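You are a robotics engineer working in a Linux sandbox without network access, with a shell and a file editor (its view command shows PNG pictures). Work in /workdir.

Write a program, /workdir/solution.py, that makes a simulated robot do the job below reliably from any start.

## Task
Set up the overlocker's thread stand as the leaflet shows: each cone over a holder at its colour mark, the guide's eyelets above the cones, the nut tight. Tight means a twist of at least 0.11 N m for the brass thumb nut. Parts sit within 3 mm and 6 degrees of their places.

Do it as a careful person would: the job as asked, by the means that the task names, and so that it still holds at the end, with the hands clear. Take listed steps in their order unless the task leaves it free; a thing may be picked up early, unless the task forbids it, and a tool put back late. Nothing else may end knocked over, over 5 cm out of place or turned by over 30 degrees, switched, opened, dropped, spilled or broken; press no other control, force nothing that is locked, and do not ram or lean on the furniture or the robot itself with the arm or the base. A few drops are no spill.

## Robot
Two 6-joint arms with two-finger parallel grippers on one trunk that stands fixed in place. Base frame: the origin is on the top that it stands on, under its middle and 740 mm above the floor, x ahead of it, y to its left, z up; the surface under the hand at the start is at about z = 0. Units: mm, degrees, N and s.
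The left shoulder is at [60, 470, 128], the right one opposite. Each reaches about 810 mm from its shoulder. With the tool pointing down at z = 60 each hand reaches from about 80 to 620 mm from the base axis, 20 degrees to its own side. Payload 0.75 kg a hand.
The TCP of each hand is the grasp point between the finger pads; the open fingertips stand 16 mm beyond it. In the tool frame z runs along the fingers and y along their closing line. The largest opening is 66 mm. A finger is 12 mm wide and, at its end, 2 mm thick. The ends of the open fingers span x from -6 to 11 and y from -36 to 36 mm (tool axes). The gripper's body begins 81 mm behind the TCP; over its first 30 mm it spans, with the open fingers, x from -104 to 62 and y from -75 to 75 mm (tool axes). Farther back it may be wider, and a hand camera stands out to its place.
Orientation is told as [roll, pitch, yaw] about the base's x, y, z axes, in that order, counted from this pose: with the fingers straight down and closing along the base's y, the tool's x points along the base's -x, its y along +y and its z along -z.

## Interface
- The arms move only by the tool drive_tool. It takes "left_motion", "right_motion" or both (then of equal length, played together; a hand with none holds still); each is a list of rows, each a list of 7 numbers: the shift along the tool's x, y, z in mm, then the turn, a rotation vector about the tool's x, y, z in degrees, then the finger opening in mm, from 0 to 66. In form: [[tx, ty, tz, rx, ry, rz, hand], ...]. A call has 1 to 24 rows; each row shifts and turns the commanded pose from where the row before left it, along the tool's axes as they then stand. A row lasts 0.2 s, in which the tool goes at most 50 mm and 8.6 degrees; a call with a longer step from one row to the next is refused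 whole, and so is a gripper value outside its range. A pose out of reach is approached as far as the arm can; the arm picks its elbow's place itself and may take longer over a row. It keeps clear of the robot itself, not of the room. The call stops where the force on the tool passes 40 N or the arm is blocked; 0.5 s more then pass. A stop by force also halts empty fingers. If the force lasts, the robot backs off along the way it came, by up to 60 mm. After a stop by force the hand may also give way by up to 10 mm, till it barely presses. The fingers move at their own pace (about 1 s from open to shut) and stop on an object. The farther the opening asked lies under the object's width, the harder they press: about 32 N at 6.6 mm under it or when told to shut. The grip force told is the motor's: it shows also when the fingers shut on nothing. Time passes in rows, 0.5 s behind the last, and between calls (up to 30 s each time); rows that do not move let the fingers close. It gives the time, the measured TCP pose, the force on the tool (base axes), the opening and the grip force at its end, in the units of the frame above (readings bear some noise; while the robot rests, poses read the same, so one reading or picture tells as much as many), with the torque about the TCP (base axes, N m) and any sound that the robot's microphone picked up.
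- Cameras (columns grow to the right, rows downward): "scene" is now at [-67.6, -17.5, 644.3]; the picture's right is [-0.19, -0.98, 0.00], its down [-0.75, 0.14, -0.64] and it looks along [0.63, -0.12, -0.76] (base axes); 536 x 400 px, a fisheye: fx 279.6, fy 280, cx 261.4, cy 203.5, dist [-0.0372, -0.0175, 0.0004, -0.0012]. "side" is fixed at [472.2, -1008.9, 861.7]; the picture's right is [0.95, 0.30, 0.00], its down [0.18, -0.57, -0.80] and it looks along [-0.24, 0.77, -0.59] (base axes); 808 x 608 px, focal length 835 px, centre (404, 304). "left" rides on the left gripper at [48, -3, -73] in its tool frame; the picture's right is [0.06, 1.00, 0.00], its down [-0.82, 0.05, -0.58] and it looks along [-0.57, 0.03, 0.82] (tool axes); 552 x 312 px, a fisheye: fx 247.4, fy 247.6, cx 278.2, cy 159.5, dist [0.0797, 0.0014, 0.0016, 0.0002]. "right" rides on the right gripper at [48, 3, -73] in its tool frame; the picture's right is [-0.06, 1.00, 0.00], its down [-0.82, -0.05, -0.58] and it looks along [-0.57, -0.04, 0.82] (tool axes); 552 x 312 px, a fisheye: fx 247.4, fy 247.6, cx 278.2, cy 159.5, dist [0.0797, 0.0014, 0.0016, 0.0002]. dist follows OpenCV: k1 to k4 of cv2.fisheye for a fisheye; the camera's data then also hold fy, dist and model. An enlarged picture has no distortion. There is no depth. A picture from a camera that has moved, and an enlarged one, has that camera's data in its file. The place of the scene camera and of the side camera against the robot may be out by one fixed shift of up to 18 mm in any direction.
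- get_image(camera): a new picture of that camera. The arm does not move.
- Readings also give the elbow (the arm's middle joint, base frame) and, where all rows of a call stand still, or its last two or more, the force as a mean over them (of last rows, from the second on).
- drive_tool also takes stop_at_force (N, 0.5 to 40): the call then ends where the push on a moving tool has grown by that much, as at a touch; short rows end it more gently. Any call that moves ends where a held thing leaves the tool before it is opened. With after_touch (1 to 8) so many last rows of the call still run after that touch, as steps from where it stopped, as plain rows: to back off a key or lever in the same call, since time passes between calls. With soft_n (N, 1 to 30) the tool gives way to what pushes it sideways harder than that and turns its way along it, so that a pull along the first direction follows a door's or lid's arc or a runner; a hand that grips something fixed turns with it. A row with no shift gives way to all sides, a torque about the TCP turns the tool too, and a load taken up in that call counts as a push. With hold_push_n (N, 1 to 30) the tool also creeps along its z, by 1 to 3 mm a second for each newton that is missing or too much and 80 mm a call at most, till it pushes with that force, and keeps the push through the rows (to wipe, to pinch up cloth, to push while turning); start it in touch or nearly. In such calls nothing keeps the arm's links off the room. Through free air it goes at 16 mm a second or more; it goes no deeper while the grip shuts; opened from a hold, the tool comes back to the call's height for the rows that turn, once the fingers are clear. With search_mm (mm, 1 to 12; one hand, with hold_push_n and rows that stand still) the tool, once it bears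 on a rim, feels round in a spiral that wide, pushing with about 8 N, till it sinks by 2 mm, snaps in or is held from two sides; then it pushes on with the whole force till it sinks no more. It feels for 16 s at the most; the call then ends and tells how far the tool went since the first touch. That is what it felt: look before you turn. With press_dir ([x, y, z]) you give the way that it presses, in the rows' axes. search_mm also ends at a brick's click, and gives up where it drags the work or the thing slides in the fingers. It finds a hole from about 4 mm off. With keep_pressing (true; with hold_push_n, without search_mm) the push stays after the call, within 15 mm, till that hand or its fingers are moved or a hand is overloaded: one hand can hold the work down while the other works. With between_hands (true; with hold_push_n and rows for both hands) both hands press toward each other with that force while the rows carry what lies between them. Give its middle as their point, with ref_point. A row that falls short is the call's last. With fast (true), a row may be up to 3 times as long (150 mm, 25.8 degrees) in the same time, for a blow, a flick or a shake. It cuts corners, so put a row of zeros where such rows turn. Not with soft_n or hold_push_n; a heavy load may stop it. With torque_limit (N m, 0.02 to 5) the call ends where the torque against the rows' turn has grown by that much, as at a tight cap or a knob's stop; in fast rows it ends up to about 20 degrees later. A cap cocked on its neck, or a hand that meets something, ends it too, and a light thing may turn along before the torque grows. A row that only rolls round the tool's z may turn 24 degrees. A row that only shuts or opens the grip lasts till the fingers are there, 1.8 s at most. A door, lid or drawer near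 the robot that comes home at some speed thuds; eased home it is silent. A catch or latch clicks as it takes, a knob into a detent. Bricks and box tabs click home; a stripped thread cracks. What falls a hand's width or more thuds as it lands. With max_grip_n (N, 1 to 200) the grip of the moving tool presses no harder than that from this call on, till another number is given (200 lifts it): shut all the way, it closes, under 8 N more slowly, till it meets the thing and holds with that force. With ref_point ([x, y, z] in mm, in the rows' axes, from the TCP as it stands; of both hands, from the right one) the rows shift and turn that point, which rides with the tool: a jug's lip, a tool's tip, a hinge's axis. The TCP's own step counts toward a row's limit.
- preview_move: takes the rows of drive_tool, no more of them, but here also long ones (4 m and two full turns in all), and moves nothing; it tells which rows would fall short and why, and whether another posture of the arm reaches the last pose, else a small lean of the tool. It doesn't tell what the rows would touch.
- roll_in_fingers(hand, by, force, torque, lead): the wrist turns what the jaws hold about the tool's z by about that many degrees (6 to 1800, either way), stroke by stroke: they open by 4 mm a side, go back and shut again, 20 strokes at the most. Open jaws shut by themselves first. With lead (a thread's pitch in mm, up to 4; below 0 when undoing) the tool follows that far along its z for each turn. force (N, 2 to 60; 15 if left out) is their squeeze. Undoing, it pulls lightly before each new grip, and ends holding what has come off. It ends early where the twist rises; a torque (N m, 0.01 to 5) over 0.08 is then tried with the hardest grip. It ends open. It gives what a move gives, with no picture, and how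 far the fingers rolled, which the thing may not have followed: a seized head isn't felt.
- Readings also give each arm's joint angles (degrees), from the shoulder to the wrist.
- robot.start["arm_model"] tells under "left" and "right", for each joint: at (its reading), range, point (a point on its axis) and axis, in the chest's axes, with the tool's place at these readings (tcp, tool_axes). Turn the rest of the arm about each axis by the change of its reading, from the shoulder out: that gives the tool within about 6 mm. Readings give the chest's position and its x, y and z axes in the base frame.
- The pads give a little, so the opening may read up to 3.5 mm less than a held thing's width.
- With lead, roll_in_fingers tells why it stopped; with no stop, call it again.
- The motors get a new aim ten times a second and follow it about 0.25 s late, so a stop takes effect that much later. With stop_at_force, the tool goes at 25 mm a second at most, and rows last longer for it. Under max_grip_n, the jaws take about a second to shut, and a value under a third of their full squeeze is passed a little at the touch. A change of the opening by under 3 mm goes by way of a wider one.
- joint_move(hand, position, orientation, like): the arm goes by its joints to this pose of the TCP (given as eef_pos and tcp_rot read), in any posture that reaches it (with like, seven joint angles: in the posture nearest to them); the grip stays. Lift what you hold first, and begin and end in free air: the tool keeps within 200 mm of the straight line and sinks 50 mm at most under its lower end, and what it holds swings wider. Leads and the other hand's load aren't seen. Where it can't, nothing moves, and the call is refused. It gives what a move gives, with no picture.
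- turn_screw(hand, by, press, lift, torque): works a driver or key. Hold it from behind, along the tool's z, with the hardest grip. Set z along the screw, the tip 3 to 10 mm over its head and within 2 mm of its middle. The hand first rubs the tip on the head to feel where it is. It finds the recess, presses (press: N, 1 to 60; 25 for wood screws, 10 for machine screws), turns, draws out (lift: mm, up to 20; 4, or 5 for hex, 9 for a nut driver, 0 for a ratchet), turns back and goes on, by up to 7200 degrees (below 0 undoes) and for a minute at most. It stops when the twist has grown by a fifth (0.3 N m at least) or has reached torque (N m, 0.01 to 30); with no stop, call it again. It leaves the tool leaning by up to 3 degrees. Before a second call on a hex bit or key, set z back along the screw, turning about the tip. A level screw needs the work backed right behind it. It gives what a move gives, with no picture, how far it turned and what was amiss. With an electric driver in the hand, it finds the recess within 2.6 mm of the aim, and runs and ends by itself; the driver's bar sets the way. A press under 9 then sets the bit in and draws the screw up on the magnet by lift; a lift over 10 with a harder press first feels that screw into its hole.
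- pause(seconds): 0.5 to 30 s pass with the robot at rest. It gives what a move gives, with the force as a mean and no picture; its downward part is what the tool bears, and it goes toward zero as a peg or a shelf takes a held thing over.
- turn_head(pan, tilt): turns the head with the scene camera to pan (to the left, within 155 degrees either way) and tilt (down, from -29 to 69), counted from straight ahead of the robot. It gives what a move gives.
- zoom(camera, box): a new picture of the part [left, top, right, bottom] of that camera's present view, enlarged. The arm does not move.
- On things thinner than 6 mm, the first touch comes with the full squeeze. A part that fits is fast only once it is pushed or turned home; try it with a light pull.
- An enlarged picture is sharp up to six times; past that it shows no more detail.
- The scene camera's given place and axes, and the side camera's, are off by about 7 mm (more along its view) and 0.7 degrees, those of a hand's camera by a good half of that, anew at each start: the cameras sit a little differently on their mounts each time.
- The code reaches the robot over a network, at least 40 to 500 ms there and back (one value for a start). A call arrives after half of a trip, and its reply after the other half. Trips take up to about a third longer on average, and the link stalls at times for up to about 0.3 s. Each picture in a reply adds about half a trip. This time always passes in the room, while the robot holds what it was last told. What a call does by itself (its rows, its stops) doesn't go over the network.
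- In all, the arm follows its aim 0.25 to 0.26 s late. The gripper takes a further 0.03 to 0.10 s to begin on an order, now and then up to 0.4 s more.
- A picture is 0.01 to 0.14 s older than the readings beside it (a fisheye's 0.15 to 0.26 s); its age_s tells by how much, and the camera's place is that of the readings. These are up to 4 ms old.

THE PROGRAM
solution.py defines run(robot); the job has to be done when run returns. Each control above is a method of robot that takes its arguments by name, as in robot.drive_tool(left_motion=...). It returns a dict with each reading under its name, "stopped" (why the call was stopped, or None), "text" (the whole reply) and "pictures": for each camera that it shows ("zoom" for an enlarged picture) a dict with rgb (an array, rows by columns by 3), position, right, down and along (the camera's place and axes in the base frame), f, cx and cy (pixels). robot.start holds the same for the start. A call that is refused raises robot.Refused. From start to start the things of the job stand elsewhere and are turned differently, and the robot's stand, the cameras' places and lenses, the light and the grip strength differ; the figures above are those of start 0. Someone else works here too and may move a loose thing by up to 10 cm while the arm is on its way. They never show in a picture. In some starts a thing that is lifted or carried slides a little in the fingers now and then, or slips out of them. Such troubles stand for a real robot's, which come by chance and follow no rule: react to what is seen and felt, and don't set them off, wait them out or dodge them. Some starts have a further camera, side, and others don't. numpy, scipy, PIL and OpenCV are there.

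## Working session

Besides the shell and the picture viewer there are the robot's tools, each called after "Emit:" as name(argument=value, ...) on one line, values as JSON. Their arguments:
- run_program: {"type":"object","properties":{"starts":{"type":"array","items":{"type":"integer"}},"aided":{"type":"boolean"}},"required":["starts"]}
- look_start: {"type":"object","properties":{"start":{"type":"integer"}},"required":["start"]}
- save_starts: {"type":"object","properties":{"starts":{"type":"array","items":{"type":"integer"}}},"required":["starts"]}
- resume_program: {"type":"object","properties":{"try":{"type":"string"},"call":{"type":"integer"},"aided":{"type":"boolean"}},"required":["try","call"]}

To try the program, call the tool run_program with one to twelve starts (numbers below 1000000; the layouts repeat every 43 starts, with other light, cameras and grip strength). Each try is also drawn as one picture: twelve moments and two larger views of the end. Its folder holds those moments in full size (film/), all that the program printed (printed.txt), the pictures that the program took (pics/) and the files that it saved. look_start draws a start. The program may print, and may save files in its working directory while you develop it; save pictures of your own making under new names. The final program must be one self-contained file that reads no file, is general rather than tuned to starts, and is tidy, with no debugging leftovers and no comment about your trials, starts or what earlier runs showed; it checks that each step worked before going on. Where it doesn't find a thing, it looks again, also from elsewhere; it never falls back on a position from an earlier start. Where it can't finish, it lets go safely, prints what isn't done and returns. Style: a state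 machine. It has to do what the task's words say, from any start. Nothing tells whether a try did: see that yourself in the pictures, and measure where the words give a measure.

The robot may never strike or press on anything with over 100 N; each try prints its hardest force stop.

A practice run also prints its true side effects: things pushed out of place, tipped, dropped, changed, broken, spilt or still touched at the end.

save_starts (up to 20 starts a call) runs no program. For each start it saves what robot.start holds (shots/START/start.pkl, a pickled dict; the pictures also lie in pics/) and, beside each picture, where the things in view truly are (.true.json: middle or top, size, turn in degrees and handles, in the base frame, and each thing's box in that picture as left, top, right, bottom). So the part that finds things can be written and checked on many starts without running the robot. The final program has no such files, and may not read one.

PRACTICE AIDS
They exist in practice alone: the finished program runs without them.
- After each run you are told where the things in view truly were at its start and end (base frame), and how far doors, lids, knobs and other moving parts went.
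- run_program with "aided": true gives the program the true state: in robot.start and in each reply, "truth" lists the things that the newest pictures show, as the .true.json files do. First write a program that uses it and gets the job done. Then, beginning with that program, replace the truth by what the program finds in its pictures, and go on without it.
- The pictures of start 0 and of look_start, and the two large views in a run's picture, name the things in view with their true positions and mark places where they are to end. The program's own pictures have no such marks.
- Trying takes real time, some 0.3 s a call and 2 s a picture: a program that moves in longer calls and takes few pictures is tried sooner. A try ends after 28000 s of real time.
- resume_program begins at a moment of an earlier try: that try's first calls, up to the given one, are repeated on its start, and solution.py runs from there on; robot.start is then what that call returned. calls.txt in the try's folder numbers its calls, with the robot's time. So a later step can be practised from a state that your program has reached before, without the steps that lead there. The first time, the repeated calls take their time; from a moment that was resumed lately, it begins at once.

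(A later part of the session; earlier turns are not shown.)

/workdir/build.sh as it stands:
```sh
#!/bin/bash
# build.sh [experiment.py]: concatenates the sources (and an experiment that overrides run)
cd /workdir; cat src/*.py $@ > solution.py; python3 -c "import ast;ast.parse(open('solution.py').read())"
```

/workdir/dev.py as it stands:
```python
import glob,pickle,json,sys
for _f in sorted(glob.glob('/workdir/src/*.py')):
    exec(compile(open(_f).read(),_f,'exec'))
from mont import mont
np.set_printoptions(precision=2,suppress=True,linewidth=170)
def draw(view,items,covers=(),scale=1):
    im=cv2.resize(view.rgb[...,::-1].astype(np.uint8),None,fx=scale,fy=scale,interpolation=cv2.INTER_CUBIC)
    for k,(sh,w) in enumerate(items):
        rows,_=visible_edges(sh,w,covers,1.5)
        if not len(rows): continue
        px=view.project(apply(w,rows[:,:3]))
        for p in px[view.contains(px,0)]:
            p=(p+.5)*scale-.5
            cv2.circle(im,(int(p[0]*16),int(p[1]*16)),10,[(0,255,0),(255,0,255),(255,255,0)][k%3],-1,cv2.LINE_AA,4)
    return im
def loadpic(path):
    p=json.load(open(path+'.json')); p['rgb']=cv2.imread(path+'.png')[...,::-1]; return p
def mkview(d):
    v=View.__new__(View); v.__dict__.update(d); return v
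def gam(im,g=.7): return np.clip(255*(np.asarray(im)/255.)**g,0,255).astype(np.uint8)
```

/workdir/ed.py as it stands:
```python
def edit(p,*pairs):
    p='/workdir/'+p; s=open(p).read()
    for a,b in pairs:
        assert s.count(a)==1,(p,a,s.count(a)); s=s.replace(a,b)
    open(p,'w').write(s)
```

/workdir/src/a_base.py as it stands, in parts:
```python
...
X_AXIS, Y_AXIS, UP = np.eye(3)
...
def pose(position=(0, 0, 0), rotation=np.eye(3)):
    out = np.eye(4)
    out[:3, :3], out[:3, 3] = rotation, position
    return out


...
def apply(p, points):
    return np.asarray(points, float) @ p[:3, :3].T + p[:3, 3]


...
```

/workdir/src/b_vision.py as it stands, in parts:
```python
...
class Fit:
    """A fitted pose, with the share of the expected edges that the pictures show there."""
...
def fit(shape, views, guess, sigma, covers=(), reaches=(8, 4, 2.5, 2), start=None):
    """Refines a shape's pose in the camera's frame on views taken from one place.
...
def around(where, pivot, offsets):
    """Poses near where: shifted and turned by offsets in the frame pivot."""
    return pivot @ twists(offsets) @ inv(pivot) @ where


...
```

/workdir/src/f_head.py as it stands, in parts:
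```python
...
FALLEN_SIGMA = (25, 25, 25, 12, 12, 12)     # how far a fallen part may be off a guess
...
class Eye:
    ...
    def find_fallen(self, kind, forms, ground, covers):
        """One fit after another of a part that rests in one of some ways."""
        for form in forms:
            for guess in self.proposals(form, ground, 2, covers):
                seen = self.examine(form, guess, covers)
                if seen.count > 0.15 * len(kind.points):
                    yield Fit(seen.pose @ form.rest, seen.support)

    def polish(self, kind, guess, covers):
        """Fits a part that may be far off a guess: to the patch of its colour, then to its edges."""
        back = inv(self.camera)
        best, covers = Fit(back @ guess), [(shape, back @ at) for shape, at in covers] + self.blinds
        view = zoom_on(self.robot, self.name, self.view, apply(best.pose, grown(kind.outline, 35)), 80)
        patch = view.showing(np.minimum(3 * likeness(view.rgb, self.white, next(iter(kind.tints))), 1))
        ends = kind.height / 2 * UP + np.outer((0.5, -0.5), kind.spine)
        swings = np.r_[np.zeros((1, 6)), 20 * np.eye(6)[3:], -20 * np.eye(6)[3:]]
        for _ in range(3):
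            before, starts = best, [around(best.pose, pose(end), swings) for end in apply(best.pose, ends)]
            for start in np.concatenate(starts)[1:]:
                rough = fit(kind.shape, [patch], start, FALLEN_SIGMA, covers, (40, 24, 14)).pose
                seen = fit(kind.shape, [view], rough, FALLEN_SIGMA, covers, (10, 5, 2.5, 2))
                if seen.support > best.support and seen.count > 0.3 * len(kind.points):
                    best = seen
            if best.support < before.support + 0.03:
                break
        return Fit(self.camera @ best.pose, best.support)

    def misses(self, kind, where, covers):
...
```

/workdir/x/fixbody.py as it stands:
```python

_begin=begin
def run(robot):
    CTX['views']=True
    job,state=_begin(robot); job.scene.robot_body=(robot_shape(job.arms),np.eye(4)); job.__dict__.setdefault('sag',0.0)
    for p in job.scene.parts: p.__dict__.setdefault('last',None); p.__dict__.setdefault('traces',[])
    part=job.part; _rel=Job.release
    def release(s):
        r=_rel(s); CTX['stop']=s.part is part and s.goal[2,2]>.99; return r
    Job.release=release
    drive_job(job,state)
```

```bash
cd /workdir && cat ed.py && python3 - <<'E'
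from ed import edit
edit('src/f_head.py',
('''                if seen.count > 0.15 * len(kind.points):
                    yield Fit(seen.pose @ form.rest, seen.support)
''','''                yield Fit(seen.pose @ form.rest, seen.support * (seen.count > 0.15 * len(kind.points)))
'''),
('''        ends = kind.height / 2 * UP + np.outer((0.5, -0.5), kind.spine)
        swings = np.r_[np.zeros((1, 6)), 20 * np.eye(6)[3:], -20 * np.eye(6)[3:]]
        for _ in range(3):
            before, starts = best, [around(best.pose, pose(end), swings) for end in apply(best.pose, ends)]
            for start in np.concatenate(starts)[1:]:
                rough = fit(kind.shape, [patch], start, FALLEN_SIGMA, covers, (40, 24, 14)).pose
                seen = fit(kind.shape, [view], rough, FALLEN_SIGMA, covers, (10, 5, 2.5, 2))
                if seen.support > best.support and seen.count > 0.3 * len(kind.points):
                    best = seen
            if best.support < before.support + 0.03:
                break
        return Fit(self.camera @ best.pose, best.support)
''','''        ends = kind.height / 2 * UP + np.outer((0.5, -0.5), kind.spine)
        swings = np.r_[np.zeros((1, 6)), 20 * np.eye(6)[3:], -20 * np.eye(6)[3:]]
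        for _ in range(3):
            before = best
            starts = [around(best.pose, pose(end), swings) for end in apply(best.pose, ends)]
            for start in np.concatenate(starts)[1:]:
                rough = fit(kind.shape, [patch], start, FALLEN_SIGMA, covers, (50, 30, 16)).pose
                seen = fit(kind.shape, [view], rough, FALLEN_SIGMA, covers, (10, 5, 2.5, 2))
                best = max(best, seen, key=lambda f: f.support * (f.count > 20))
            if best.support < before.support + 0.03:
                break
        return Fit(self.camera @ best.pose, best.support * (best.count > 0.28 * len(kind.points)))
'''))
E
awk 'length>105' src/*.py; echo /workdir/runs/039_start57/ck/366.pkl > resume.txt; ./build.sh x/harness.py x/fixbody.py
```

```text
def edit(p,*pairs):
    p='/workdir/'+p; s=open(p).read()
    for a,b in pairs:
        assert s.count(a)==1,(p,a,s.count(a)); s=s.replace(a,b)
    open(p,'w').write(s)
```

Emit:
resume_program(try="039_start57", call=366)

```text
start 57: the program ran to its end; ended at 644 s after 42 calls; force stops 0; side effects: none; picture: runs/045_start57/film.png
truly, at the start (base frame, mm): white cone holder middle [158.0, 231.0, 20.0], turned -51.0 degrees; white cone holder middle [243.0, 288.0, 20.0], turned 41.0 degrees; white cone holder middle [323.0, 251.0, 20.0], turned -35.0 degrees; white cone holder middle [346.0, 355.0, 20.0], turned 5.0 degrees; yellow thread cone middle [440.0, -340.0, 55.0], turned 28.0 degrees; teal thread cone middle [148.0, -186.0, 55.0], turned 12.0 degrees; black thread cone middle [95.0, -309.0, 55.0], turned -152.0 degrees; red thread cone middle [466.0, -232.0, 55.0], turned 41.0 degrees; silver lower mast middle [440.0, 335.0, 59.0], turned -90.0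 degrees; black upper mast middle [440.0, 265.0, 53.0], turned -90.0 degrees; grey thread guide middle [438.0, -37.0, 7.0], turned -87.0 degrees; brass thumb nut middle [527.0, 227.0, 6.0], turned -32.0 degrees; leaflet middle [647.0, -93.0, 133.0], turned -98.0 degrees
truly, at the end (base frame, mm): white cone holder middle [295.0, 39.0, 36.0], turned 22.0 degrees; white cone holder middle [295.0, -39.0, 36.0], turned -30.0 degrees; white cone holder middle [295.0, -117.0, 36.0], turned -57.0 degrees; yellow thread cone middle [295.0, 118.0, 71.0], turned 119.0 degrees; teal thread cone middle [139.0, -47.0, 55.0], turned 6.0 degrees; black thread cone middle [95.0, -309.0, 55.0], turned -152.0 degrees; red thread cone middle [466.0, -232.0, 55.0], turned 41.0 degrees; silver lower mast middle [440.0, 335.0, 59.0], turned -90.0 degrees; black upper mast middle [440.0, 265.0, 53.0], turned -90.0 degrees; grey thread guide middle [435.0, -38.0, 7.0], turned -86.0 degrees; brass thumb nut middle [527.0, 227.0, 6.0], turned -32.0 degrees
#408 end t644 calls 408 seated 5 troubles {}
```

```bash
cd /workdir && cat runs/045_start57/log.txt | cut -c1-200 | head -50; echo /workdir/runs/039_start48/ck/503.pkl > resume.txt
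```

```text
#366 t0 r0 search
   scene finds#369 cteal []
   scene fallen#373 cteal 2 0.00 [253. -10.  58.] axis [ 0.01 -0.02  1.  ]
   move#375 r 3 [268. -99. 197.] err [ 0.1 -0.7 -0. ] slack 89 g 65.9
   right fallen#386 cteal 7 0.00 [282.  -5.   6.] axis [0.   0.01 1.  ]
   polish#387 [282.  -5.   6.] [0.   0.01 1.  ] -> 0.98 [299.  35.  41.] [-0.27 -0.53  0.8 ]
#387 t588 r69 choose
#387 t588 r74 fetch cteal right lean -18 turn 345 from [299.  35.  41.] to [145. -50.   0.] RELAY axis [-0.27 -0.53  0.8 ] -> [0. 0. 1.] pinch [ 0.  0. 84.]
   move#389 r 3 [268. -26. 171.] err [ 0.1 -0.4  0.3] slack 120 g 65.9
   find#391 scteal 0.95 n153 [ 0.95  0.2  -0.85 -0.26  0.05  0.  ]
   move#392 r 2 [276.  -9. 127.] err [ 0.4 -0.5  1. ] slack 125 g 65.9
   creep True calls 2 [ 0.56 -0.29  9.05] -> [0.55 0.23 3.03]
   lower 3.0 [276.   -9.2 117.3] F [ -6.  -12.5  -0.7] g 65.9
   move#397 r 1 [276.  -9. 166.] err [-0.5 -0.1 -4.7] slack 105 g 42.6
#397 t627 r88 carry
   move#398 r 3 [146. -46. 106.] err [ 0.3  0.3 -1.3] slack 80 g 42.6
#398 t632 r93 align
   find#400 scteal 0.95 n248 [-0.52 -0.62 -0.65 -0.34  0.72 -0.26]
   stand True [-0.76  0.4  -0.56 -0.05  0.01  0.05]
#402 t634 r98 set_down
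   move#403 r 1 [146. -46.  97.] err [-0.7  0.  -2.3] slack 88 g 42.6
   lower 6.0 [ 0.76  0.69  0.16 -0.01 -0.19 -0.26] F [ 0.2  1.8 10.4] g 42.6
#404 t638 r101 release
   move#407 r 1 [146. -40. 111.] err [ 0.  -0.2 -0.4] slack 76 g 58.5
   move#408 r 1 [149. -30. 144.] err [ 1.1 -0.3  0. ] slack 54 g 65.5
#408 t644 r105 survey
PRINT end t644 calls 408 seated 5 troubles {}
```

Emit:
resume_program(try="039_start48", call=503)

```text
start 48: the program ran to its end; ended at 857 s after 48 calls; force stops 0; side effects: none; picture: runs/046_start48/film.png
truly, at the start (base frame, mm): white cone holder middle [113.0, 281.0, 20.0], turned 122.0 degrees; white cone holder middle [235.0, 441.0, 20.0], turned 15.0 degrees; white cone holder middle [240.0, 300.0, 20.0], turned -36.0 degrees; white cone holder middle [321.0, 328.0, 20.0], turned 135.0 degrees; yellow thread cone middle [390.0, -294.0, 55.0], turned -60.0 degrees; teal thread cone middle [166.0, -210.0, 55.0], turned -112.0 degrees; black thread cone middle [209.0, -383.0, 55.0], turned -53.0 degrees; red thread cone middle [272.0, -195.0, 55.0], turned 72.0 degrees; silver lower mast middle [440.0, 385.0, 59.0], turned -90.0 degrees; black upper mast middle [440.0, 315.0, 53.0], turned -90.0 degrees; grey thread guide middle [462.0, 9.0, 7.0], turned -86.0 degrees; brass thumb nut middle [431.0, 193.0, 6.0], turned -150.0 degrees; leaflet middle [638.0, 68.0, 133.0], turned -94.0 degrees
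truly, at the end (base frame, mm): white cone holder middle [295.0, 167.0, 36.0], turned 144.0 degrees; white cone holder middle [295.0, 90.0, 36.0], turned -35.0 degrees; white cone holder middle [295.0, -67.0, 36.0], turned -42.0 degrees; white cone holder middle [295.0, 12.0, 36.0], turned 70.0 degrees; yellow thread cone middle [296.0, 167.0, 71.0], turned 73.0 degrees; teal thread cone middle [143.0, -23.0, 55.0], turned -117.0 degrees; black thread cone middle [209.0, -383.0, 55.0], turned -53.0 degrees; red thread cone middle [272.0, -195.0, 55.0], turned 72.0 degrees; silver lower mast middle [440.0, 385.0, 59.0], turned -90.0 degrees; black upper mast middle [440.0, 315.0, 53.0], turned -90.0 degrees; grey thread guide middle [462.0, 9.0, 7.0], turned -86.0 degrees; brass thumb nut middle [431.0, 193.0, 6.0], turned -149.0 degrees
#551 end t856 calls 551 seated 5 troubles {}
```

```bash
cd /workdir && cp -r src src_old7 && ./build.sh x/harness.py
```

```text
(no output)
```

Emit:
run_program(starts=[136,137,138,139,140,141,143,146,150,151,152,153])

```text
start 136: the program ran to its end; ended at 1139 s after 719 calls; force stops 0; side effects: none; picture: runs/047_start136/film.png
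truly, at the start (base frame, mm): white cone holder middle [201.0, 244.0, 20.0], turned 17.0 degrees; white cone holder middle [215.0, 339.0, 20.0], turned -66.0 degrees; white cone holder middle [337.0, 301.0, 20.0], turned -120.0 degrees; white cone holder middle [319.0, 449.0, 20.0], turned -98.0 degrees; yellow thread cone middle [265.0, -274.0, 55.0], turned 28.0 degrees; teal thread cone middle [189.0, -166.0, 55.0], turned 112.0 degrees; black thread cone middle [102.0, -241.0, 55.0], turned 78.0 degrees; red thread cone middle [448.0, -202.0, 55.0], turned 81.0 degrees; silver lower mast middle [440.0, 385.0, 59.0], turned -90.0 degrees; black upper mast middle [440.0, 315.0, 53.0], turned -90.0 degrees; grey thread guide middle [472.0, 41.0, 7.0], turned -84.0 degrees; brass thumb nut middle [501.0, 233.0, 6.0], turned 41.0 degrees
truly, at the end (base frame, mm): white cone holder middle [295.0, -67.0, 36.0], turned 4.0 degrees; white cone holder middle [295.0, 89.0, 36.0], turned -83.0 degrees; white cone holder middle [295.0, 10.0, 36.0], turned -139.0 degrees; white cone holder middle [295.0, 167.0, 36.0], turned -147.0 degrees; yellow thread cone middle [295.0, 167.0, 71.0], turned 55.0 degrees; teal thread cone middle [296.0, 88.0, 71.0], turned 109.0 degrees; black thread cone middle [296.0, 11.0, 71.0], turned 65.0 degrees; red thread cone middle [293.0, -68.0, 71.0], turned 108.0 degrees; silver lower mast middle [355.0, 50.0, 71.0], turned -92.0 degrees; black upper mast middle [355.0, 50.0, 155.0], turned -94.0 degrees; grey thread guide middle [326.0, 50.0, 183.0], turned -90.0 degrees; brass thumb nut middle [355.0, 50.0, 196.0], turned -23.0 degrees
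#719 The thread stand is set up.
#719 end t1139 calls 719 seated 12 troubles {}

start 137: the program ran to its end; ended at 1061 s after 667 calls; force stops 0; side effects: none; picture: runs/047_start137/film.png
truly, at the start (base frame, mm): white cone holder middle [144.0, 41.0, 20.0], turned 35.0 degrees; white cone holder middle [168.0, 185.0, 20.0], turned 174.0 degrees; white cone holder middle [301.0, 177.0, 20.0], turned 147.0 degrees; white cone holder middle [228.0, 342.0, 20.0], turned -46.0 degrees; yellow thread cone middle [430.0, -345.0, 55.0], turned -143.0 degrees; teal thread cone middle [131.0, -304.0, 55.0], turned -99.0 degrees; black thread cone middle [187.0, -402.0, 55.0], turned -164.0 degrees; red thread cone middle [339.0, -346.0, 55.0], turned 75.0 degrees; silver lower mast middle [390.0, 285.0, 59.0], turned -90.0 degrees; black upper mast middle [390.0, 215.0, 53.0], turned -90.0 degrees; grey thread guide middle [434.0, -139.0, 7.0], turned -93.0 degrees; brass thumb nut middle [487.0, 65.0, 6.0], turned 101.0 degrees; leaflet middle [620.0, -115.0, 133.0], turned -91.0 degrees
truly, at the end (base frame, mm): white cone holder middle [244.0, -167.0, 36.0], turned 12.0 degrees; white cone holder middle [245.0, -11.0, 36.0], turned 176.0 degrees; white cone holder middle [245.0, -89.0, 36.0], turned 142.0 degrees; white cone holder middle [245.0, 67.0, 36.0], turned -74.0 degrees; yellow thread cone middle [244.0, 67.0, 71.0], turned -92.0 degrees; teal thread cone middle [244.0, -12.0, 71.0], turned -99.0 degrees; black thread cone middle [244.0, -90.0, 71.0], turned -144.0 degrees; red thread cone middle [245.0, -167.0, 71.0], turned 112.0 degrees; silver lower mast middle [305.0, -50.0, 71.0], turned -90.0 degrees;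 black upper mast middle [305.0, -50.0, 155.0], turned -94.0 degrees; grey thread guide middle [276.0, -50.0, 183.0], turned -90.0 degrees; brass thumb nut middle [305.0, -50.0, 196.0], turned 53.0 degrees
#667 The thread stand is set up.
#667 end t1061 calls 667 seated 12 troubles {}

start 138: the program ran to its end; ended at 1062 s after 693 calls; force stops 0; side effects: none; picture: runs/047_start138/film.png
truly, at the start (base frame, mm): white cone holder middle [156.0, 155.0, 20.0], turned 47.0 degrees; white cone holder middle [55.0, 206.0, 20.0], turned 144.0 degrees; white cone holder middle [380.0, 77.0, 20.0], turned 170.0 degrees; white cone holder middle [299.0, 234.0, 20.0], turned -106.0 degrees; yellow thread cone middle [290.0, -468.0, 55.0], turned -91.0 degrees; teal thread cone middle [35.0, -281.0, 55.0], turned -178.0 degrees; black thread cone middle [202.0, -522.0, 55.0], turned 169.0 degrees; red thread cone middle [204.0, -320.0, 55.0], turned -75.0 degrees; silver lower mast middle [390.0, 235.0, 59.0], turned -90.0 degrees; black upper mast middle [390.0, 165.0, 53.0], turned -90.0 degrees; grey thread guide middle [411.0, -153.0, 7.0], turned -81.0 degrees; brass thumb nut middle [412.0, 19.0, 6.0], turned -62.0 degrees; leaflet middle [609.0, -60.0, 133.0], turned -90.0 degrees
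truly, at the end (base frame, mm): white cone holder middle [245.0, -217.0, 36.0], turned 4.0 degrees; white cone holder middle [245.0, -61.0, 36.0], turned 164.0 degrees; white cone holder middle [246.0, -139.0, 36.0], turned 172.0 degrees; white cone holder middle [245.0, 17.0, 36.0], turned -133.0 degrees; yellow thread cone middle [244.0, 16.0, 71.0], turned -19.0 degrees; teal thread cone middle [244.0, -62.0, 71.0], turned 149.0 degrees; black thread cone middle [245.0, -139.0, 71.0], turned -105.0 degrees; red thread cone middle [244.0, -218.0, 71.0], turned -68.0 degrees; silver lower mast middle [305.0, -100.0, 71.0], turned -89.0 degrees; black upper mast middle [305.0, -100.0, 155.0], turned -87.0 degrees; grey thread guide middle [275.0, -100.0, 183.0], turned -89.0 degrees; brass thumb nut middle [305.0, -100.0, 196.0], turned -119.0 degrees
#693 The thread stand is set up.
#693 end t1062 calls 693 seated 12 troubles {}

start 139: the program ran to its end; ended at 1146 s after 738 calls; force stops 1, the hardest at 40 N; side effects: none; picture: runs/047_start139/film.png
truly, at the start (base frame, mm): white cone holder middle [116.0, 207.0, 20.0], turned -166.0 degrees; white cone holder middle [20.0, 279.0, 20.0], turned 44.0 degrees; white cone holder middle [353.0, 153.0, 20.0], turned -165.0 degrees; white cone holder middle [263.0, 286.0, 20.0], turned 55.0 degrees; yellow thread cone middle [237.0, -304.0, 55.0], turned -62.0 degrees; teal thread cone middle [48.0, -194.0, 55.0], turned -4.0 degrees; black thread cone middle [41.0, -295.0, 55.0], turned -155.0 degrees; red thread cone middle [359.0, -270.0, 55.0], turned -49.0 degrees; silver lower mast middle [340.0, 335.0, 59.0], turned -90.0 degrees; black upper mast middle [340.0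, 265.0, 53.0], turned -90.0 degrees; grey thread guide middle [348.0, -71.0, 7.0], turned -82.0 degrees; brass thumb nut middle [424.0, 172.0, 6.0], turned -145.0 degrees; leaflet middle [519.0, -83.0, 133.0], turned -90.0 degrees
truly, at the end (base frame, mm): white cone holder middle [195.0, -40.0, 36.0], turned -179.0 degrees; white cone holder middle [195.0, 39.0, 36.0], turned 77.0 degrees; white cone holder middle [195.0, -116.0, 36.0], turned -178.0 degrees; white cone holder middle [195.0, 117.0, 36.0], turned 13.0 degrees; yellow thread cone middle [195.0, 118.0, 71.0], turned -32.0 degrees; teal thread cone middle [194.0, 38.0, 71.0], turned -22.0 degrees; black thread cone middle [195.0, -39.0, 71.0], turned -177.0 degrees; red thread cone middle [195.0, -118.0, 71.0], turned -15.0 degrees; silver lower mast middle [255.0, 0.0, 71.0], turned -91.0 degrees; black upper mast middle [255.0, 0.0, 155.0], turned -93.0 degrees; grey thread guide middle [225.0, 0.0, 183.0], turned -89.0 degrees; brass thumb nut middle [255.0, 0.0, 196.0], turned -175.0 degrees
#224 carry: stopped in row 24 (right hand): the force on the tool passed its limit at 40 N (the readings are from after the stop); the commanded pose is now the measured one
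#738 The thread stand is set up.
#738 end t1146 calls 738 seated 12 troubles {'carry': 1}

start 140: the program ran to its end; ended at 1306 s after 724 calls; force stops 0; side effects: none; picture: runs/047_start140/film.png
truly, at the start (base frame, mm): white cone holder middle [245.0, 255.0, 20.0], turned -166.0 degrees; white cone holder middle [44.0, 268.0, 20.0], turned -79.0 degrees; white cone holder middle [330.0, 282.0, 20.0], turned -116.0 degrees; white cone holder middle [334.0, 360.0, 20.0], turned -130.0 degrees; yellow thread cone middle [433.0, -393.0, 55.0], turned -40.0 degrees; teal thread cone middle [139.0, -150.0, 55.0], turned -64.0 degrees; black thread cone middle [324.0, -370.0, 55.0], turned 140.0 degrees; red thread cone middle [413.0, -257.0, 55.0], turned -146.0 degrees; silver lower mast middle [440.0, 335.0, 59.0], turned -90.0 degrees; black upper mast middle [440.0, 265.0, 53.0], turned -90.0 degrees; grey thread guide middle [442.0, -41.0, 7.0], turned -94.0 degrees; brass thumb nut middle [419.0, 185.0, 6.0], turned 9.0 degrees; leaflet middle [630.0, -78.0, 133.0], turned -93.0 degrees
truly, at the end (base frame, mm): white cone holder middle [295.0, -38.0, 36.0], turned -164.0 degrees; white cone holder middle [295.0, 39.0, 36.0], turned -39.0 degrees; white cone holder middle [295.0, 117.0, 36.0], turned -137.0 degrees; white cone holder middle [295.0, -117.0, 36.0], turned -160.0 degrees; yellow thread cone middle [295.0, 118.0, 71.0], turned 16.0 degrees; teal thread cone middle [294.0, 39.0, 71.0], turned -77.0 degrees; black thread cone middle [295.0, -37.0, 71.0], turned 180.0 degrees; red thread cone middle [294.0, -117.0, 71.0], turned -119.0 degrees; silver lower mast middle [355.0, 0.0, 71.0], turned -92.0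 degrees; black upper mast middle [355.0, 0.0, 155.0], turned -95.0 degrees; grey thread guide middle [325.0, 0.0, 183.0], turned -90.0 degrees; brass thumb nut middle [355.0, 0.0, 196.0], turned -44.0 degrees
#724 The thread stand is set up.
#724 end t1305 calls 724 seated 12 troubles {}

start 141: the program ran to its end; ended at 1191 s after 756 calls; force stops 0; side effects: none; picture: runs/047_start141/film.png
truly, at the start (base frame, mm): white cone holder middle [218.0, 81.0, 20.0], turned -142.0 degrees; white cone holder middle [222.0, 243.0, 20.0], turned -148.0 degrees; white cone holder middle [296.0, 91.0, 20.0], turned 3.0 degrees; white cone holder middle [333.0, 247.0, 20.0], turned -48.0 degrees; yellow thread cone middle [499.0, -540.0, 55.0], turned 42.0 degrees; teal thread cone middle [217.0, -360.0, 55.0], turned 55.0 degrees; black thread cone middle [202.0, -510.0, 55.0], turned -110.0 degrees; red thread cone middle [377.0, -431.0, 55.0], turned 118.0 degrees; silver lower mast middle [440.0, 185.0, 59.0], turned -90.0 degrees; black upper mast middle [440.0, 115.0, 53.0], turned -90.0 degrees; grey thread guide middle [449.0, -220.0, 7.0], turned -82.0 degrees; brass thumb nut middle [512.0, 65.0, 6.0], turned -43.0 degrees; leaflet middle [633.0, -241.0, 133.0], turned -87.0 degrees
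truly, at the end (base frame, mm): white cone holder middle [295.0, -266.0, 36.0], turned -161.0 degrees; white cone holder middle [294.0, -33.0, 36.0], turned -179.0 degrees; white cone holder middle [295.0, -189.0, 36.0], turned -16.0 degrees; white cone holder middle [295.0, -111.0, 36.0], turned -77.0 degrees; yellow thread cone middle [294.0, -33.0, 71.0], turned 114.0 degrees; teal thread cone middle [294.0, -112.0, 71.0], turned 77.0 degrees; black thread cone middle [294.0, -190.0, 71.0], turned -17.0 degrees; red thread cone middle [294.0, -268.0, 71.0], turned 166.0 degrees; silver lower mast middle [355.0, -150.0, 71.0], turned -92.0 degrees; black upper mast middle [355.0, -150.0, 155.0], turned -94.0 degrees; grey thread guide middle [325.0, -150.0, 183.0], turned -90.0 degrees; brass thumb nut middle [355.0, -150.0, 196.0], turned -125.0 degrees
#309 fetch: the black cone is not where it was
#364 fetch: stopped in row 6 (right hand): the held thing left the tool; the commanded pose is now the measured one
#756 The thread stand is set up.
#756 end t1191 calls 756 seated 12 troubles {'fetch': 2}

start 143: the program ran to its end; ended at 1317 s after 711 calls; force stops 0; side effects: none; picture: runs/047_start143/film.png
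truly, at the start (base frame, mm): white cone holder middle [158.0, 231.0, 20.0], turned -52.0 degrees; white cone holder middle [244.0, 288.0, 20.0], turned 41.0 degrees; white cone holder middle [324.0, 251.0, 20.0], turned -35.0 degrees; white cone holder middle [346.0, 355.0, 20.0], turned 5.0 degrees; yellow thread cone middle [440.0, -340.0, 55.0], turned 28.0 degrees; teal thread cone middle [148.0, -186.0, 55.0], turned 12.0 degrees; black thread cone middle [95.0, -309.0, 55.0], turned -152.0 degrees; red thread cone middle [466.0, -232.0, 55.0], turned 41.0 degrees; silver lower mast middle [440.0, 335.0, 59.0], turned -90.0 degrees; black upper mast middle [440.0, 265.0, 53.0], turned -90.0 degrees; grey thread guide middle [438.0, -38.0, 7.0], turned -87.0 degrees; brass thumb nut middle [527.0, 227.0, 6.0], turned -32.0 degrees; leaflet middle [647.0, -93.0, 133.0], turned -98.0 degrees
truly, at the end (base frame, mm): white cone holder middle [295.0, 39.0, 36.0], turned -45.0 degrees; white cone holder middle [295.0, 117.0, 36.0], turned 28.0 degrees; white cone holder middle [295.0, -39.0, 36.0], turned -46.0 degrees; white cone holder middle [295.0, -117.0, 36.0], turned -57.0 degrees; yellow thread cone middle [294.0, 118.0, 71.0], turned 75.0 degrees; teal thread cone middle [294.0, 40.0, 71.0], turned 3.0 degrees; black thread cone middle [295.0, -40.0, 71.0], turned -169.0 degrees; red thread cone middle [294.0, -117.0, 71.0], turned 65.0 degrees; silver lower mast middle [355.0, 0.0, 71.0], turned -92.0 degrees; black upper mast middle [355.0, 0.0, 155.0], turned -93.0 degrees; grey thread guide middle [325.0, -1.0, 183.0], turned -89.0 degrees; brass thumb nut middle [354.0, 0.0, 196.0], turned -99.0 degrees
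#711 The thread stand is set up.
#711 end t1316 calls 711 seated 12 troubles {}

start 146: the program ran to its end; ended at 1336 s after 791 calls; force stops 0; side effects: none; picture: runs/047_start146/film.png
truly, at the start (base frame, mm): white cone holder middle [239.0, 261.0, 20.0], turned -12.0 degrees; white cone holder middle [227.0, 400.0, 20.0], turned -56.0 degrees; white cone holder middle [337.0, 178.0, 20.0], turned -24.0 degrees; white cone holder middle [323.0, 261.0, 20.0], turned -152.0 degrees; yellow thread cone middle [391.0, -409.0, 55.0], turned -57.0 degrees; teal thread cone middle [182.0, -169.0, 55.0], turned 163.0 degrees; black thread cone middle [100.0, -329.0, 55.0], turned 63.0 degrees; red thread cone middle [374.0, -295.0, 55.0], turned -21.0 degrees; silver lower mast middle [440.0, 285.0, 59.0], turned -90.0 degrees; black upper mast middle [440.0, 215.0, 53.0], turned -90.0 degrees; grey thread guide middle [451.0, -22.0, 7.0], turned -94.0 degrees; brass thumb nut middle [494.0, 166.0, 6.0], turned -62.0 degrees; leaflet middle [650.0, -56.0, 133.0], turned -96.0 degrees
truly, at the end (base frame, mm): white cone holder middle [295.0, -12.0, 36.0], turned -27.0 degrees; white cone holder middle [295.0, 66.0, 36.0], turned -90.0 degrees; white cone holder middle [295.0, -166.0, 36.0], turned -11.0 degrees; white cone holder middle [295.0, -89.0, 36.0], turned -167.0 degrees; yellow thread cone middle [295.0, 65.0, 71.0], turned -3.0 degrees; teal thread cone middle [295.0, -12.0, 71.0], turned 159.0 degrees; black thread cone middle [295.0, -89.0, 71.0], turned 49.0 degrees; red thread cone middle [295.0, -168.0, 71.0], turned 3.0 degrees; silver lower mast middle [355.0, -50.0, 71.0], turned -91.0 degrees; black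 upper mast middle [355.0, -50.0, 155.0], turned -94.0 degrees; grey thread guide middle [326.0, -50.0, 183.0], turned -90.0 degrees; brass thumb nut middle [355.0, -50.0, 196.0], turned 171.0 degrees
#68 fetch: the holder is not where it was
#791 The thread stand is set up.
#791 end t1336 calls 791 seated 12 troubles {'fetch': 1}

start 150: the program ran to its end; ended at 1210 s after 697 calls; force stops 0; side effects: none; picture: runs/047_start150/film.png
truly, at the start (base frame, mm): white cone holder middle [167.0, 176.0, 20.0], turned 7.0 degrees; white cone holder middle [11.0, 185.0, 20.0], turned -70.0 degrees; white cone holder middle [168.0, 267.0, 20.0], turned 92.0 degrees; white cone holder middle [206.0, 355.0, 20.0], turned 147.0 degrees; yellow thread cone middle [413.0, -378.0, 55.0], turned 68.0 degrees; teal thread cone middle [75.0, -135.0, 55.0], turned 74.0 degrees; black thread cone middle [118.0, -271.0, 55.0], turned 162.0 degrees; red thread cone middle [247.0, -315.0, 55.0], turned 121.0 degrees; silver lower mast middle [340.0, 285.0, 59.0], turned -90.0 degrees; black upper mast middle [340.0, 215.0, 53.0], turned -90.0 degrees; grey thread guide middle [362.0, -98.0, 7.0], turned -90.0 degrees; brass thumb nut middle [334.0, 108.0, 6.0], turned 121.0 degrees; leaflet middle [552.0, -39.0, 133.0], turned -85.0 degrees
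truly, at the end (base frame, mm): white cone holder middle [195.0, -166.0, 36.0], turned 9.0 degrees; white cone holder middle [194.0, -89.0, 36.0], turned -62.0 degrees; white cone holder middle [194.0, -11.0, 36.0], turned 83.0 degrees; white cone holder middle [195.0, 67.0, 36.0], turned 114.0 degrees; yellow thread cone middle [194.0, 67.0, 71.0], turned 129.0 degrees; teal thread cone middle [195.0, -11.0, 71.0], turned 58.0 degrees; black thread cone middle [193.0, -90.0, 71.0], turned 157.0 degrees; red thread cone middle [195.0, -167.0, 71.0], turned 150.0 degrees; silver lower mast middle [255.0, -50.0, 71.0], turned -91.0 degrees; black upper mast middle [255.0, -50.0, 155.0], turned -94.0 degrees; grey thread guide middle [226.0, -50.0, 183.0], turned -90.0 degrees; brass thumb nut middle [255.0, -50.0, 196.0], turned 82.0 degrees
#697 The thread stand is set up.
#697 end t1210 calls 697 seated 12 troubles {}

start 151: the program ran to its end; ended at 1193 s after 753 calls; force stops 0; side effects: none; picture: runs/047_start151/film.png
truly, at the start (base frame, mm): white cone holder middle [182.0, 159.0, 20.0], turned -167.0 degrees; white cone holder middle [266.0, 327.0, 20.0], turned -94.0 degrees; white cone holder middle [294.0, 190.0, 20.0], turned -126.0 degrees; white cone holder middle [366.0, 287.0, 20.0], turned -99.0 degrees; yellow thread cone middle [271.0, -348.0, 55.0], turned -34.0 degrees; teal thread cone middle [149.0, -103.0, 55.0], turned -104.0 degrees; black thread cone middle [38.0, -288.0, 55.0], turned 77.0 degrees; red thread cone middle [403.0, -335.0, 55.0], turned 141.0 degrees; silver lower mast middle [440.0, 285.0, 59.0], turned -90.0 degrees; black upper mast middle [440.0, 215.0, 53.0], turned -90.0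 degrees; grey thread guide middle [446.0, -103.0, 7.0], turned -83.0 degrees; brass thumb nut middle [449.0, 117.0, 6.0], turned 125.0 degrees; leaflet middle [645.0, -140.0, 133.0], turned -81.0 degrees
truly, at the end (base frame, mm): white cone holder middle [295.0, -166.0, 36.0], turned 166.0 degrees; white cone holder middle [294.0, -11.0, 36.0], turned -126.0 degrees; white cone holder middle [295.0, -89.0, 36.0], turned -128.0 degrees; white cone holder middle [295.0, 67.0, 36.0], turned -129.0 degrees; yellow thread cone middle [293.0, 68.0, 71.0], turned 2.0 degrees; teal thread cone middle [294.0, -11.0, 71.0], turned -118.0 degrees; black thread cone middle [293.0, -89.0, 71.0], turned 42.0 degrees; red thread cone middle [294.0, -167.0, 71.0], turned 169.0 degrees; silver lower mast middle [355.0, -50.0, 71.0], turned -90.0 degrees; black upper mast middle [355.0, -50.0, 155.0], turned -94.0 degrees; grey thread guide middle [326.0, -50.0, 183.0], turned -90.0 degrees; brass thumb nut middle [355.0, -50.0, 196.0], turned 55.0 degrees
#753 The thread stand is set up.
#753 end t1193 calls 753 seated 12 troubles {}

start 152: the program ran to its end; ended at 1312 s after 842 calls; force stops 0; side effects: none; picture: runs/047_start152/film.png
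truly, at the start (base frame, mm): white cone holder middle [176.0, 67.0, 20.0], turned 146.0 degrees; white cone holder middle [222.0, 287.0, 20.0], turned 25.0 degrees; white cone holder middle [213.0, 182.0, 20.0], turned 29.0 degrees; white cone holder middle [310.0, 169.0, 20.0], turned 59.0 degrees; yellow thread cone middle [445.0, -416.0, 55.0], turned -62.0 degrees; teal thread cone middle [192.0, -86.0, 55.0], turned 98.0 degrees; black thread cone middle [190.0, -351.0, 55.0], turned -72.0 degrees; red thread cone middle [183.0, -249.0, 55.0], turned 10.0 degrees; silver lower mast middle [440.0, 285.0, 59.0], turned -90.0 degrees; black upper mast middle [440.0, 215.0, 53.0], turned -90.0 degrees; grey thread guide middle [444.0, -31.0, 7.0], turned -92.0 degrees; brass thumb nut middle [515.0, 43.0, 6.0], turned 177.0 degrees; leaflet middle [656.0, -65.0, 133.0], turned -90.0 degrees
truly, at the end (base frame, mm): white cone holder middle [295.0, -167.0, 36.0], turned 119.0 degrees; white cone holder middle [295.0, 67.0, 36.0], turned 12.0 degrees; white cone holder middle [295.0, -12.0, 36.0], turned 27.0 degrees; white cone holder middle [295.0, -90.0, 36.0], turned -24.0 degrees; yellow thread cone middle [294.0, 66.0, 71.0], turned -134.0 degrees; teal thread cone middle [295.0, -11.0, 71.0], turned 93.0 degrees; black thread cone middle [295.0, -90.0, 71.0], turned -56.0 degrees; red thread cone middle [295.0, -168.0, 71.0], turned 2.0 degrees; silver lower mast middle [355.0, -50.0, 71.0], turned -91.0 degrees; black upper mast middle [355.0, -50.0, 155.0], turned -94.0 degrees; grey thread guide middle [326.0, -50.0, 183.0], turned -90.0 degrees; brass thumb nut middle [355.0, -50.0, 196.0], turned 76.0 degrees
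#245 fetch: the yellow cone has slid till the fingers hold only its tip
#285 carry: stopped in row 15 (right hand): the held thing left the tool; the commanded pose is now the measured one
#842 The thread stand is set up.
#842 end t1312 calls 842 seated 12 troubles {'fetch': 1, 'carry': 1}

start 153: the program ran to its end; ended at 1279 s after 814 calls; force stops 0; side effects: none; picture: runs/047_start153/film.png
truly, at the start (base frame, mm): white cone holder middle [172.0, 108.0, 20.0], turned -31.0 degrees; white cone holder middle [320.0, 214.0, 20.0], turned -50.0 degrees; white cone holder middle [411.0, 82.0, 20.0], turned -72.0 degrees; white cone holder middle [416.0, 351.0, 20.0], turned -16.0 degrees; yellow thread cone middle [355.0, -443.0, 55.0], turned -105.0 degrees; teal thread cone middle [204.0, -320.0, 55.0], turned 5.0 degrees; black thread cone middle [252.0, -513.0, 55.0], turned -49.0 degrees; red thread cone middle [369.0, -346.0, 55.0], turned 33.0 degrees; silver lower mast middle [440.0, 235.0, 59.0], turned -90.0 degrees; black upper mast middle [440.0, 165.0, 53.0], turned -90.0 degrees; grey thread guide middle [463.0, -119.0, 7.0], turned -93.0 degrees; brass thumb nut middle [476.0, 80.0, 6.0], turned 96.0 degrees; leaflet middle [657.0, -188.0, 133.0], turned -93.0 degrees
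truly, at the end (base frame, mm): white cone holder middle [295.0, -217.0, 36.0], turned -63.0 degrees; white cone holder middle [295.0, -139.0, 36.0], turned -46.0 degrees; white cone holder middle [296.0, 17.0, 36.0], turned -40.0 degrees; white cone holder middle [295.0, -62.0, 36.0], turned -65.0 degrees; yellow thread cone middle [295.0, 17.0, 71.0], turned -46.0 degrees; teal thread cone middle [294.0, -63.0, 71.0], turned 19.0 degrees; black thread cone middle [294.0, -140.0, 71.0], turned 20.0 degrees; red thread cone middle [294.0, -217.0, 71.0], turned 58.0 degrees; silver lower mast middle [355.0, -100.0, 71.0], turned -92.0 degrees; black upper mast middle [355.0, -100.0, 155.0], turned -92.0 degrees; grey thread guide middle [326.0, -100.0, 183.0], turned -90.0 degrees; brass thumb nut middle [355.0, -100.0, 196.0], turned 9.0 degrees
#814 The thread stand is set up.
#814 end t1279 calls 814 seated 12 troubles {}
```

```bash
cd /workdir; ls runs/047_start139 | head -20; cat truth.py | head -30; grep -n "^#2[0-4][0-9] \|!!" runs/047_start139/log.txt | cut -c1-220; awk '/^#21[0-9] /,/^#245 /' runs/047_start139/log.txt | cut -c1-200 | head -50
```

```text
calls.txt
ck
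film
film.png
log.txt
pics
printed.txt
solution.py
views.pkl
from dev import *
def things(i):
    th={}
    for f in glob.glob(f'/workdir/shots/{i}/pics/*.true.json'):
        for t in json.load(open(f))['things']: th[(t['name'],tuple(t['centre']))]=t
    return list(th.values())
def socket(i):
    m=[t for t in things(i) if 'lower' in t['name']]
    return vec(m[0]['centre'][0]-85,m[0]['centre'][1]-335)
142:#201 t282 r311 release
145:#205 t287 r315 check
149:#211 t294 r323 take_stock
150:#212 t294 r324 choose
151:#212 t294 r324 fetch cyellow right lean 20 turn 87 from [ 230. -300.    0.] to [185. 121.  16.] 
158:#223 t311 r336 carry
159:   !! 224 drive_tool stopped in row 24 (right hand): the force on the tool passed its limit at 40 N (the readings are from after the stop); the commanded pose is now the measured one []
161:#224 t318 r345 recover
162:#227 t320 r348 set_aside
163:#227 t320 r348 carry
165:#228 t328 r357 align
168:#232 t331 r365 set_down
177:#240 t344 r377 release
180:#244 t349 r381 survey
182:#247 t354 r386 take_stock
183:#248 t354 r388 choose
184:#248 t354 r388 fetch cyellow right lean 20 turn 87 from [ 195. -225.    0.] to [185. 121.  16.] 
453:   !! 712 drive_tool stopped in row 14 (left hand): the torque grew by the amount asked; the commanded pose is now the measured one []
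455:   !! 717 drive_tool stopped in row 4 (left hand): the torque grew by the amount asked; the commanded pose is now the measured one []
#211 t294 r323 take_stock
#212 t294 r324 choose
#212 t294 r324 fetch cyellow right lean 20 turn 87 from [ 230. -300.    0.] to [185. 121.  16.] 
   move#214 r 3 [ 216. -313.  146.] err [-0.7  2.1  1.6] slack 347 g 65.9
   find#216 scyellow 0.98 n280 [-0.62 -0.51 -0.55 -0.03  0.02  1.1 ]
   move#217 r 2 [ 229. -299.  102.] err [-0.   1.8  1. ] slack 371 g 65.9
   creep True calls 3 [0.94 2.68 9.13] -> [ 0.36 -0.02  2.42]
   lower 2.4 [ 228.7 -300.5   93.9] F [-2.  -2.6  3.1] g 65.9
   move#223 r 1 [ 229. -301.  125.] err [ 0.8  0.  -0.3] slack 350 g 42.6
#223 t311 r336 carry
   !! 224 drive_tool stopped in row 24 (right hand): the force on the tool passed its limit at 40 N (the readings are from after the stop); the commanded pose is now the measured one []
PRINT carry: stopped in row 24 (right hand): the force on the tool passed its limit at 40 N (the readings are from after the stop); the commanded pose is now the measured one
#224 t318 r345 recover
#227 t320 r348 set_aside
#227 t320 r348 carry
   move#228 r 3 [ 195. -226.  138.] err [ 0.6  1.1 -1. ] slack 314 g 42.6
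#228 t328 r357 align
   find#230 scyellow 0.98 n288 [-0.25  0.3  -0.17 -0.25  0.21 -0.94]
   stand True [-0.35  0.76 -0.33  0.01 -0.    0.05]
#232 t331 r365 set_down
   move#233 r 1 [ 195. -225.  129.] err [ 0.7 -0.6 -0.6] slack 345 g 42.6
   lower 6.0 [ 1.26 10.28 29.17  5.8  -0.42 -0.14] F [-2.1 -0.8  2.9] g 42.6
   lower 6.0 [ 0.45  8.36 22.47  4.61 -0.22 -0.15] F [-2.  -0.8  4. ] g 42.6
   lower 6.0 [-0.16  5.69 16.04  3.42 -0.1  -0.1 ] F [-3.5 -0.3  2.5] g 42.6
   lower 6.0 [-0.4   3.34  9.59  2.1   0.11 -0.03] F [-4.2 -2.9  1.4] g 42.6
   lower 6.0 [-0.64  0.79  4.32  1.09  0.31  0.04] F [-2.   1.6  5.6] g 42.6
   lower 6.0 [-0.99 -0.59  0.66  0.39  0.33  0.14] F [-2.9 -3.9  8.4] g 42.6
   lower 6.0 [-1.01 -0.16  0.54  0.38  0.33  0.24] F [-5.6 -6.1 17. ] g 42.6
#240 t344 r377 release
   move#243 r 1 [ 190. -233.  113.] err [ 1.1 -0.6 -0.1] slack 340 g 58.5
   move#244 r 1 [ 186. -244.  146.] err [ 0.2  0.2 -0.5] slack 326 g 65.5
#244 t349 r381 survey
   move#245 r 3 [ 295. -520.  250.] err [0.  0.3 0.1] slack 198 g 65.5
#247 t354 r386 take_stock
#248 t354 r388 choose
#248 t354 r388 fetch cyellow right lean 20 turn 87 from [ 195. -225.    0.] to [185. 121.  16.] 
   move#250 r 3 [ 186. -242.  146.] err [-0.8 -0.1  1. ] slack 324 g 65.5
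   find#252 scyellow 0.98 n290 [-0.42 -0.98  0.4  -0.02  0.09 -1.19]
   move#253 r 2 [ 194. -226.  103.] err [-0.1  0.5 -0.1] slack 344 g 65.5
   creep True calls 2 [0.46 1.42 8.02] -> [-0.24 -0.18  2.12]
   lower 2.1 [ 194.2 -226.1   94.8] F [-0.8  1.4  9. ] g 65.5
   move#258 r 1 [ 194. -227.  126.] err [-0.3 -0.2  0.3] slack 325 g 42.9
#258 t370 r399 carry
   move#259 r 3 [185. 121. 184.] err [ 1.2 -1.3 -3.8] slack 22 g 42.0
#259 t377 r406 align
   find#261 scyellow 0.96 n260 [ 0.22 -1.61 -4.48 -1.45 -0.21  1.02]
   stand True [-0.03  0.3   0.19 -0.02 -0.    0.01]
#263 t379 r413 insert
   move#264 r 1 [184. 120. 188.] err [ 0.3  0.2 -4.1] slack 25 g 42.0
   move#265 r 1 [184. 119. 181.] err [ 0.1 -0.2 -1.9] slack 31 g 42.0
```

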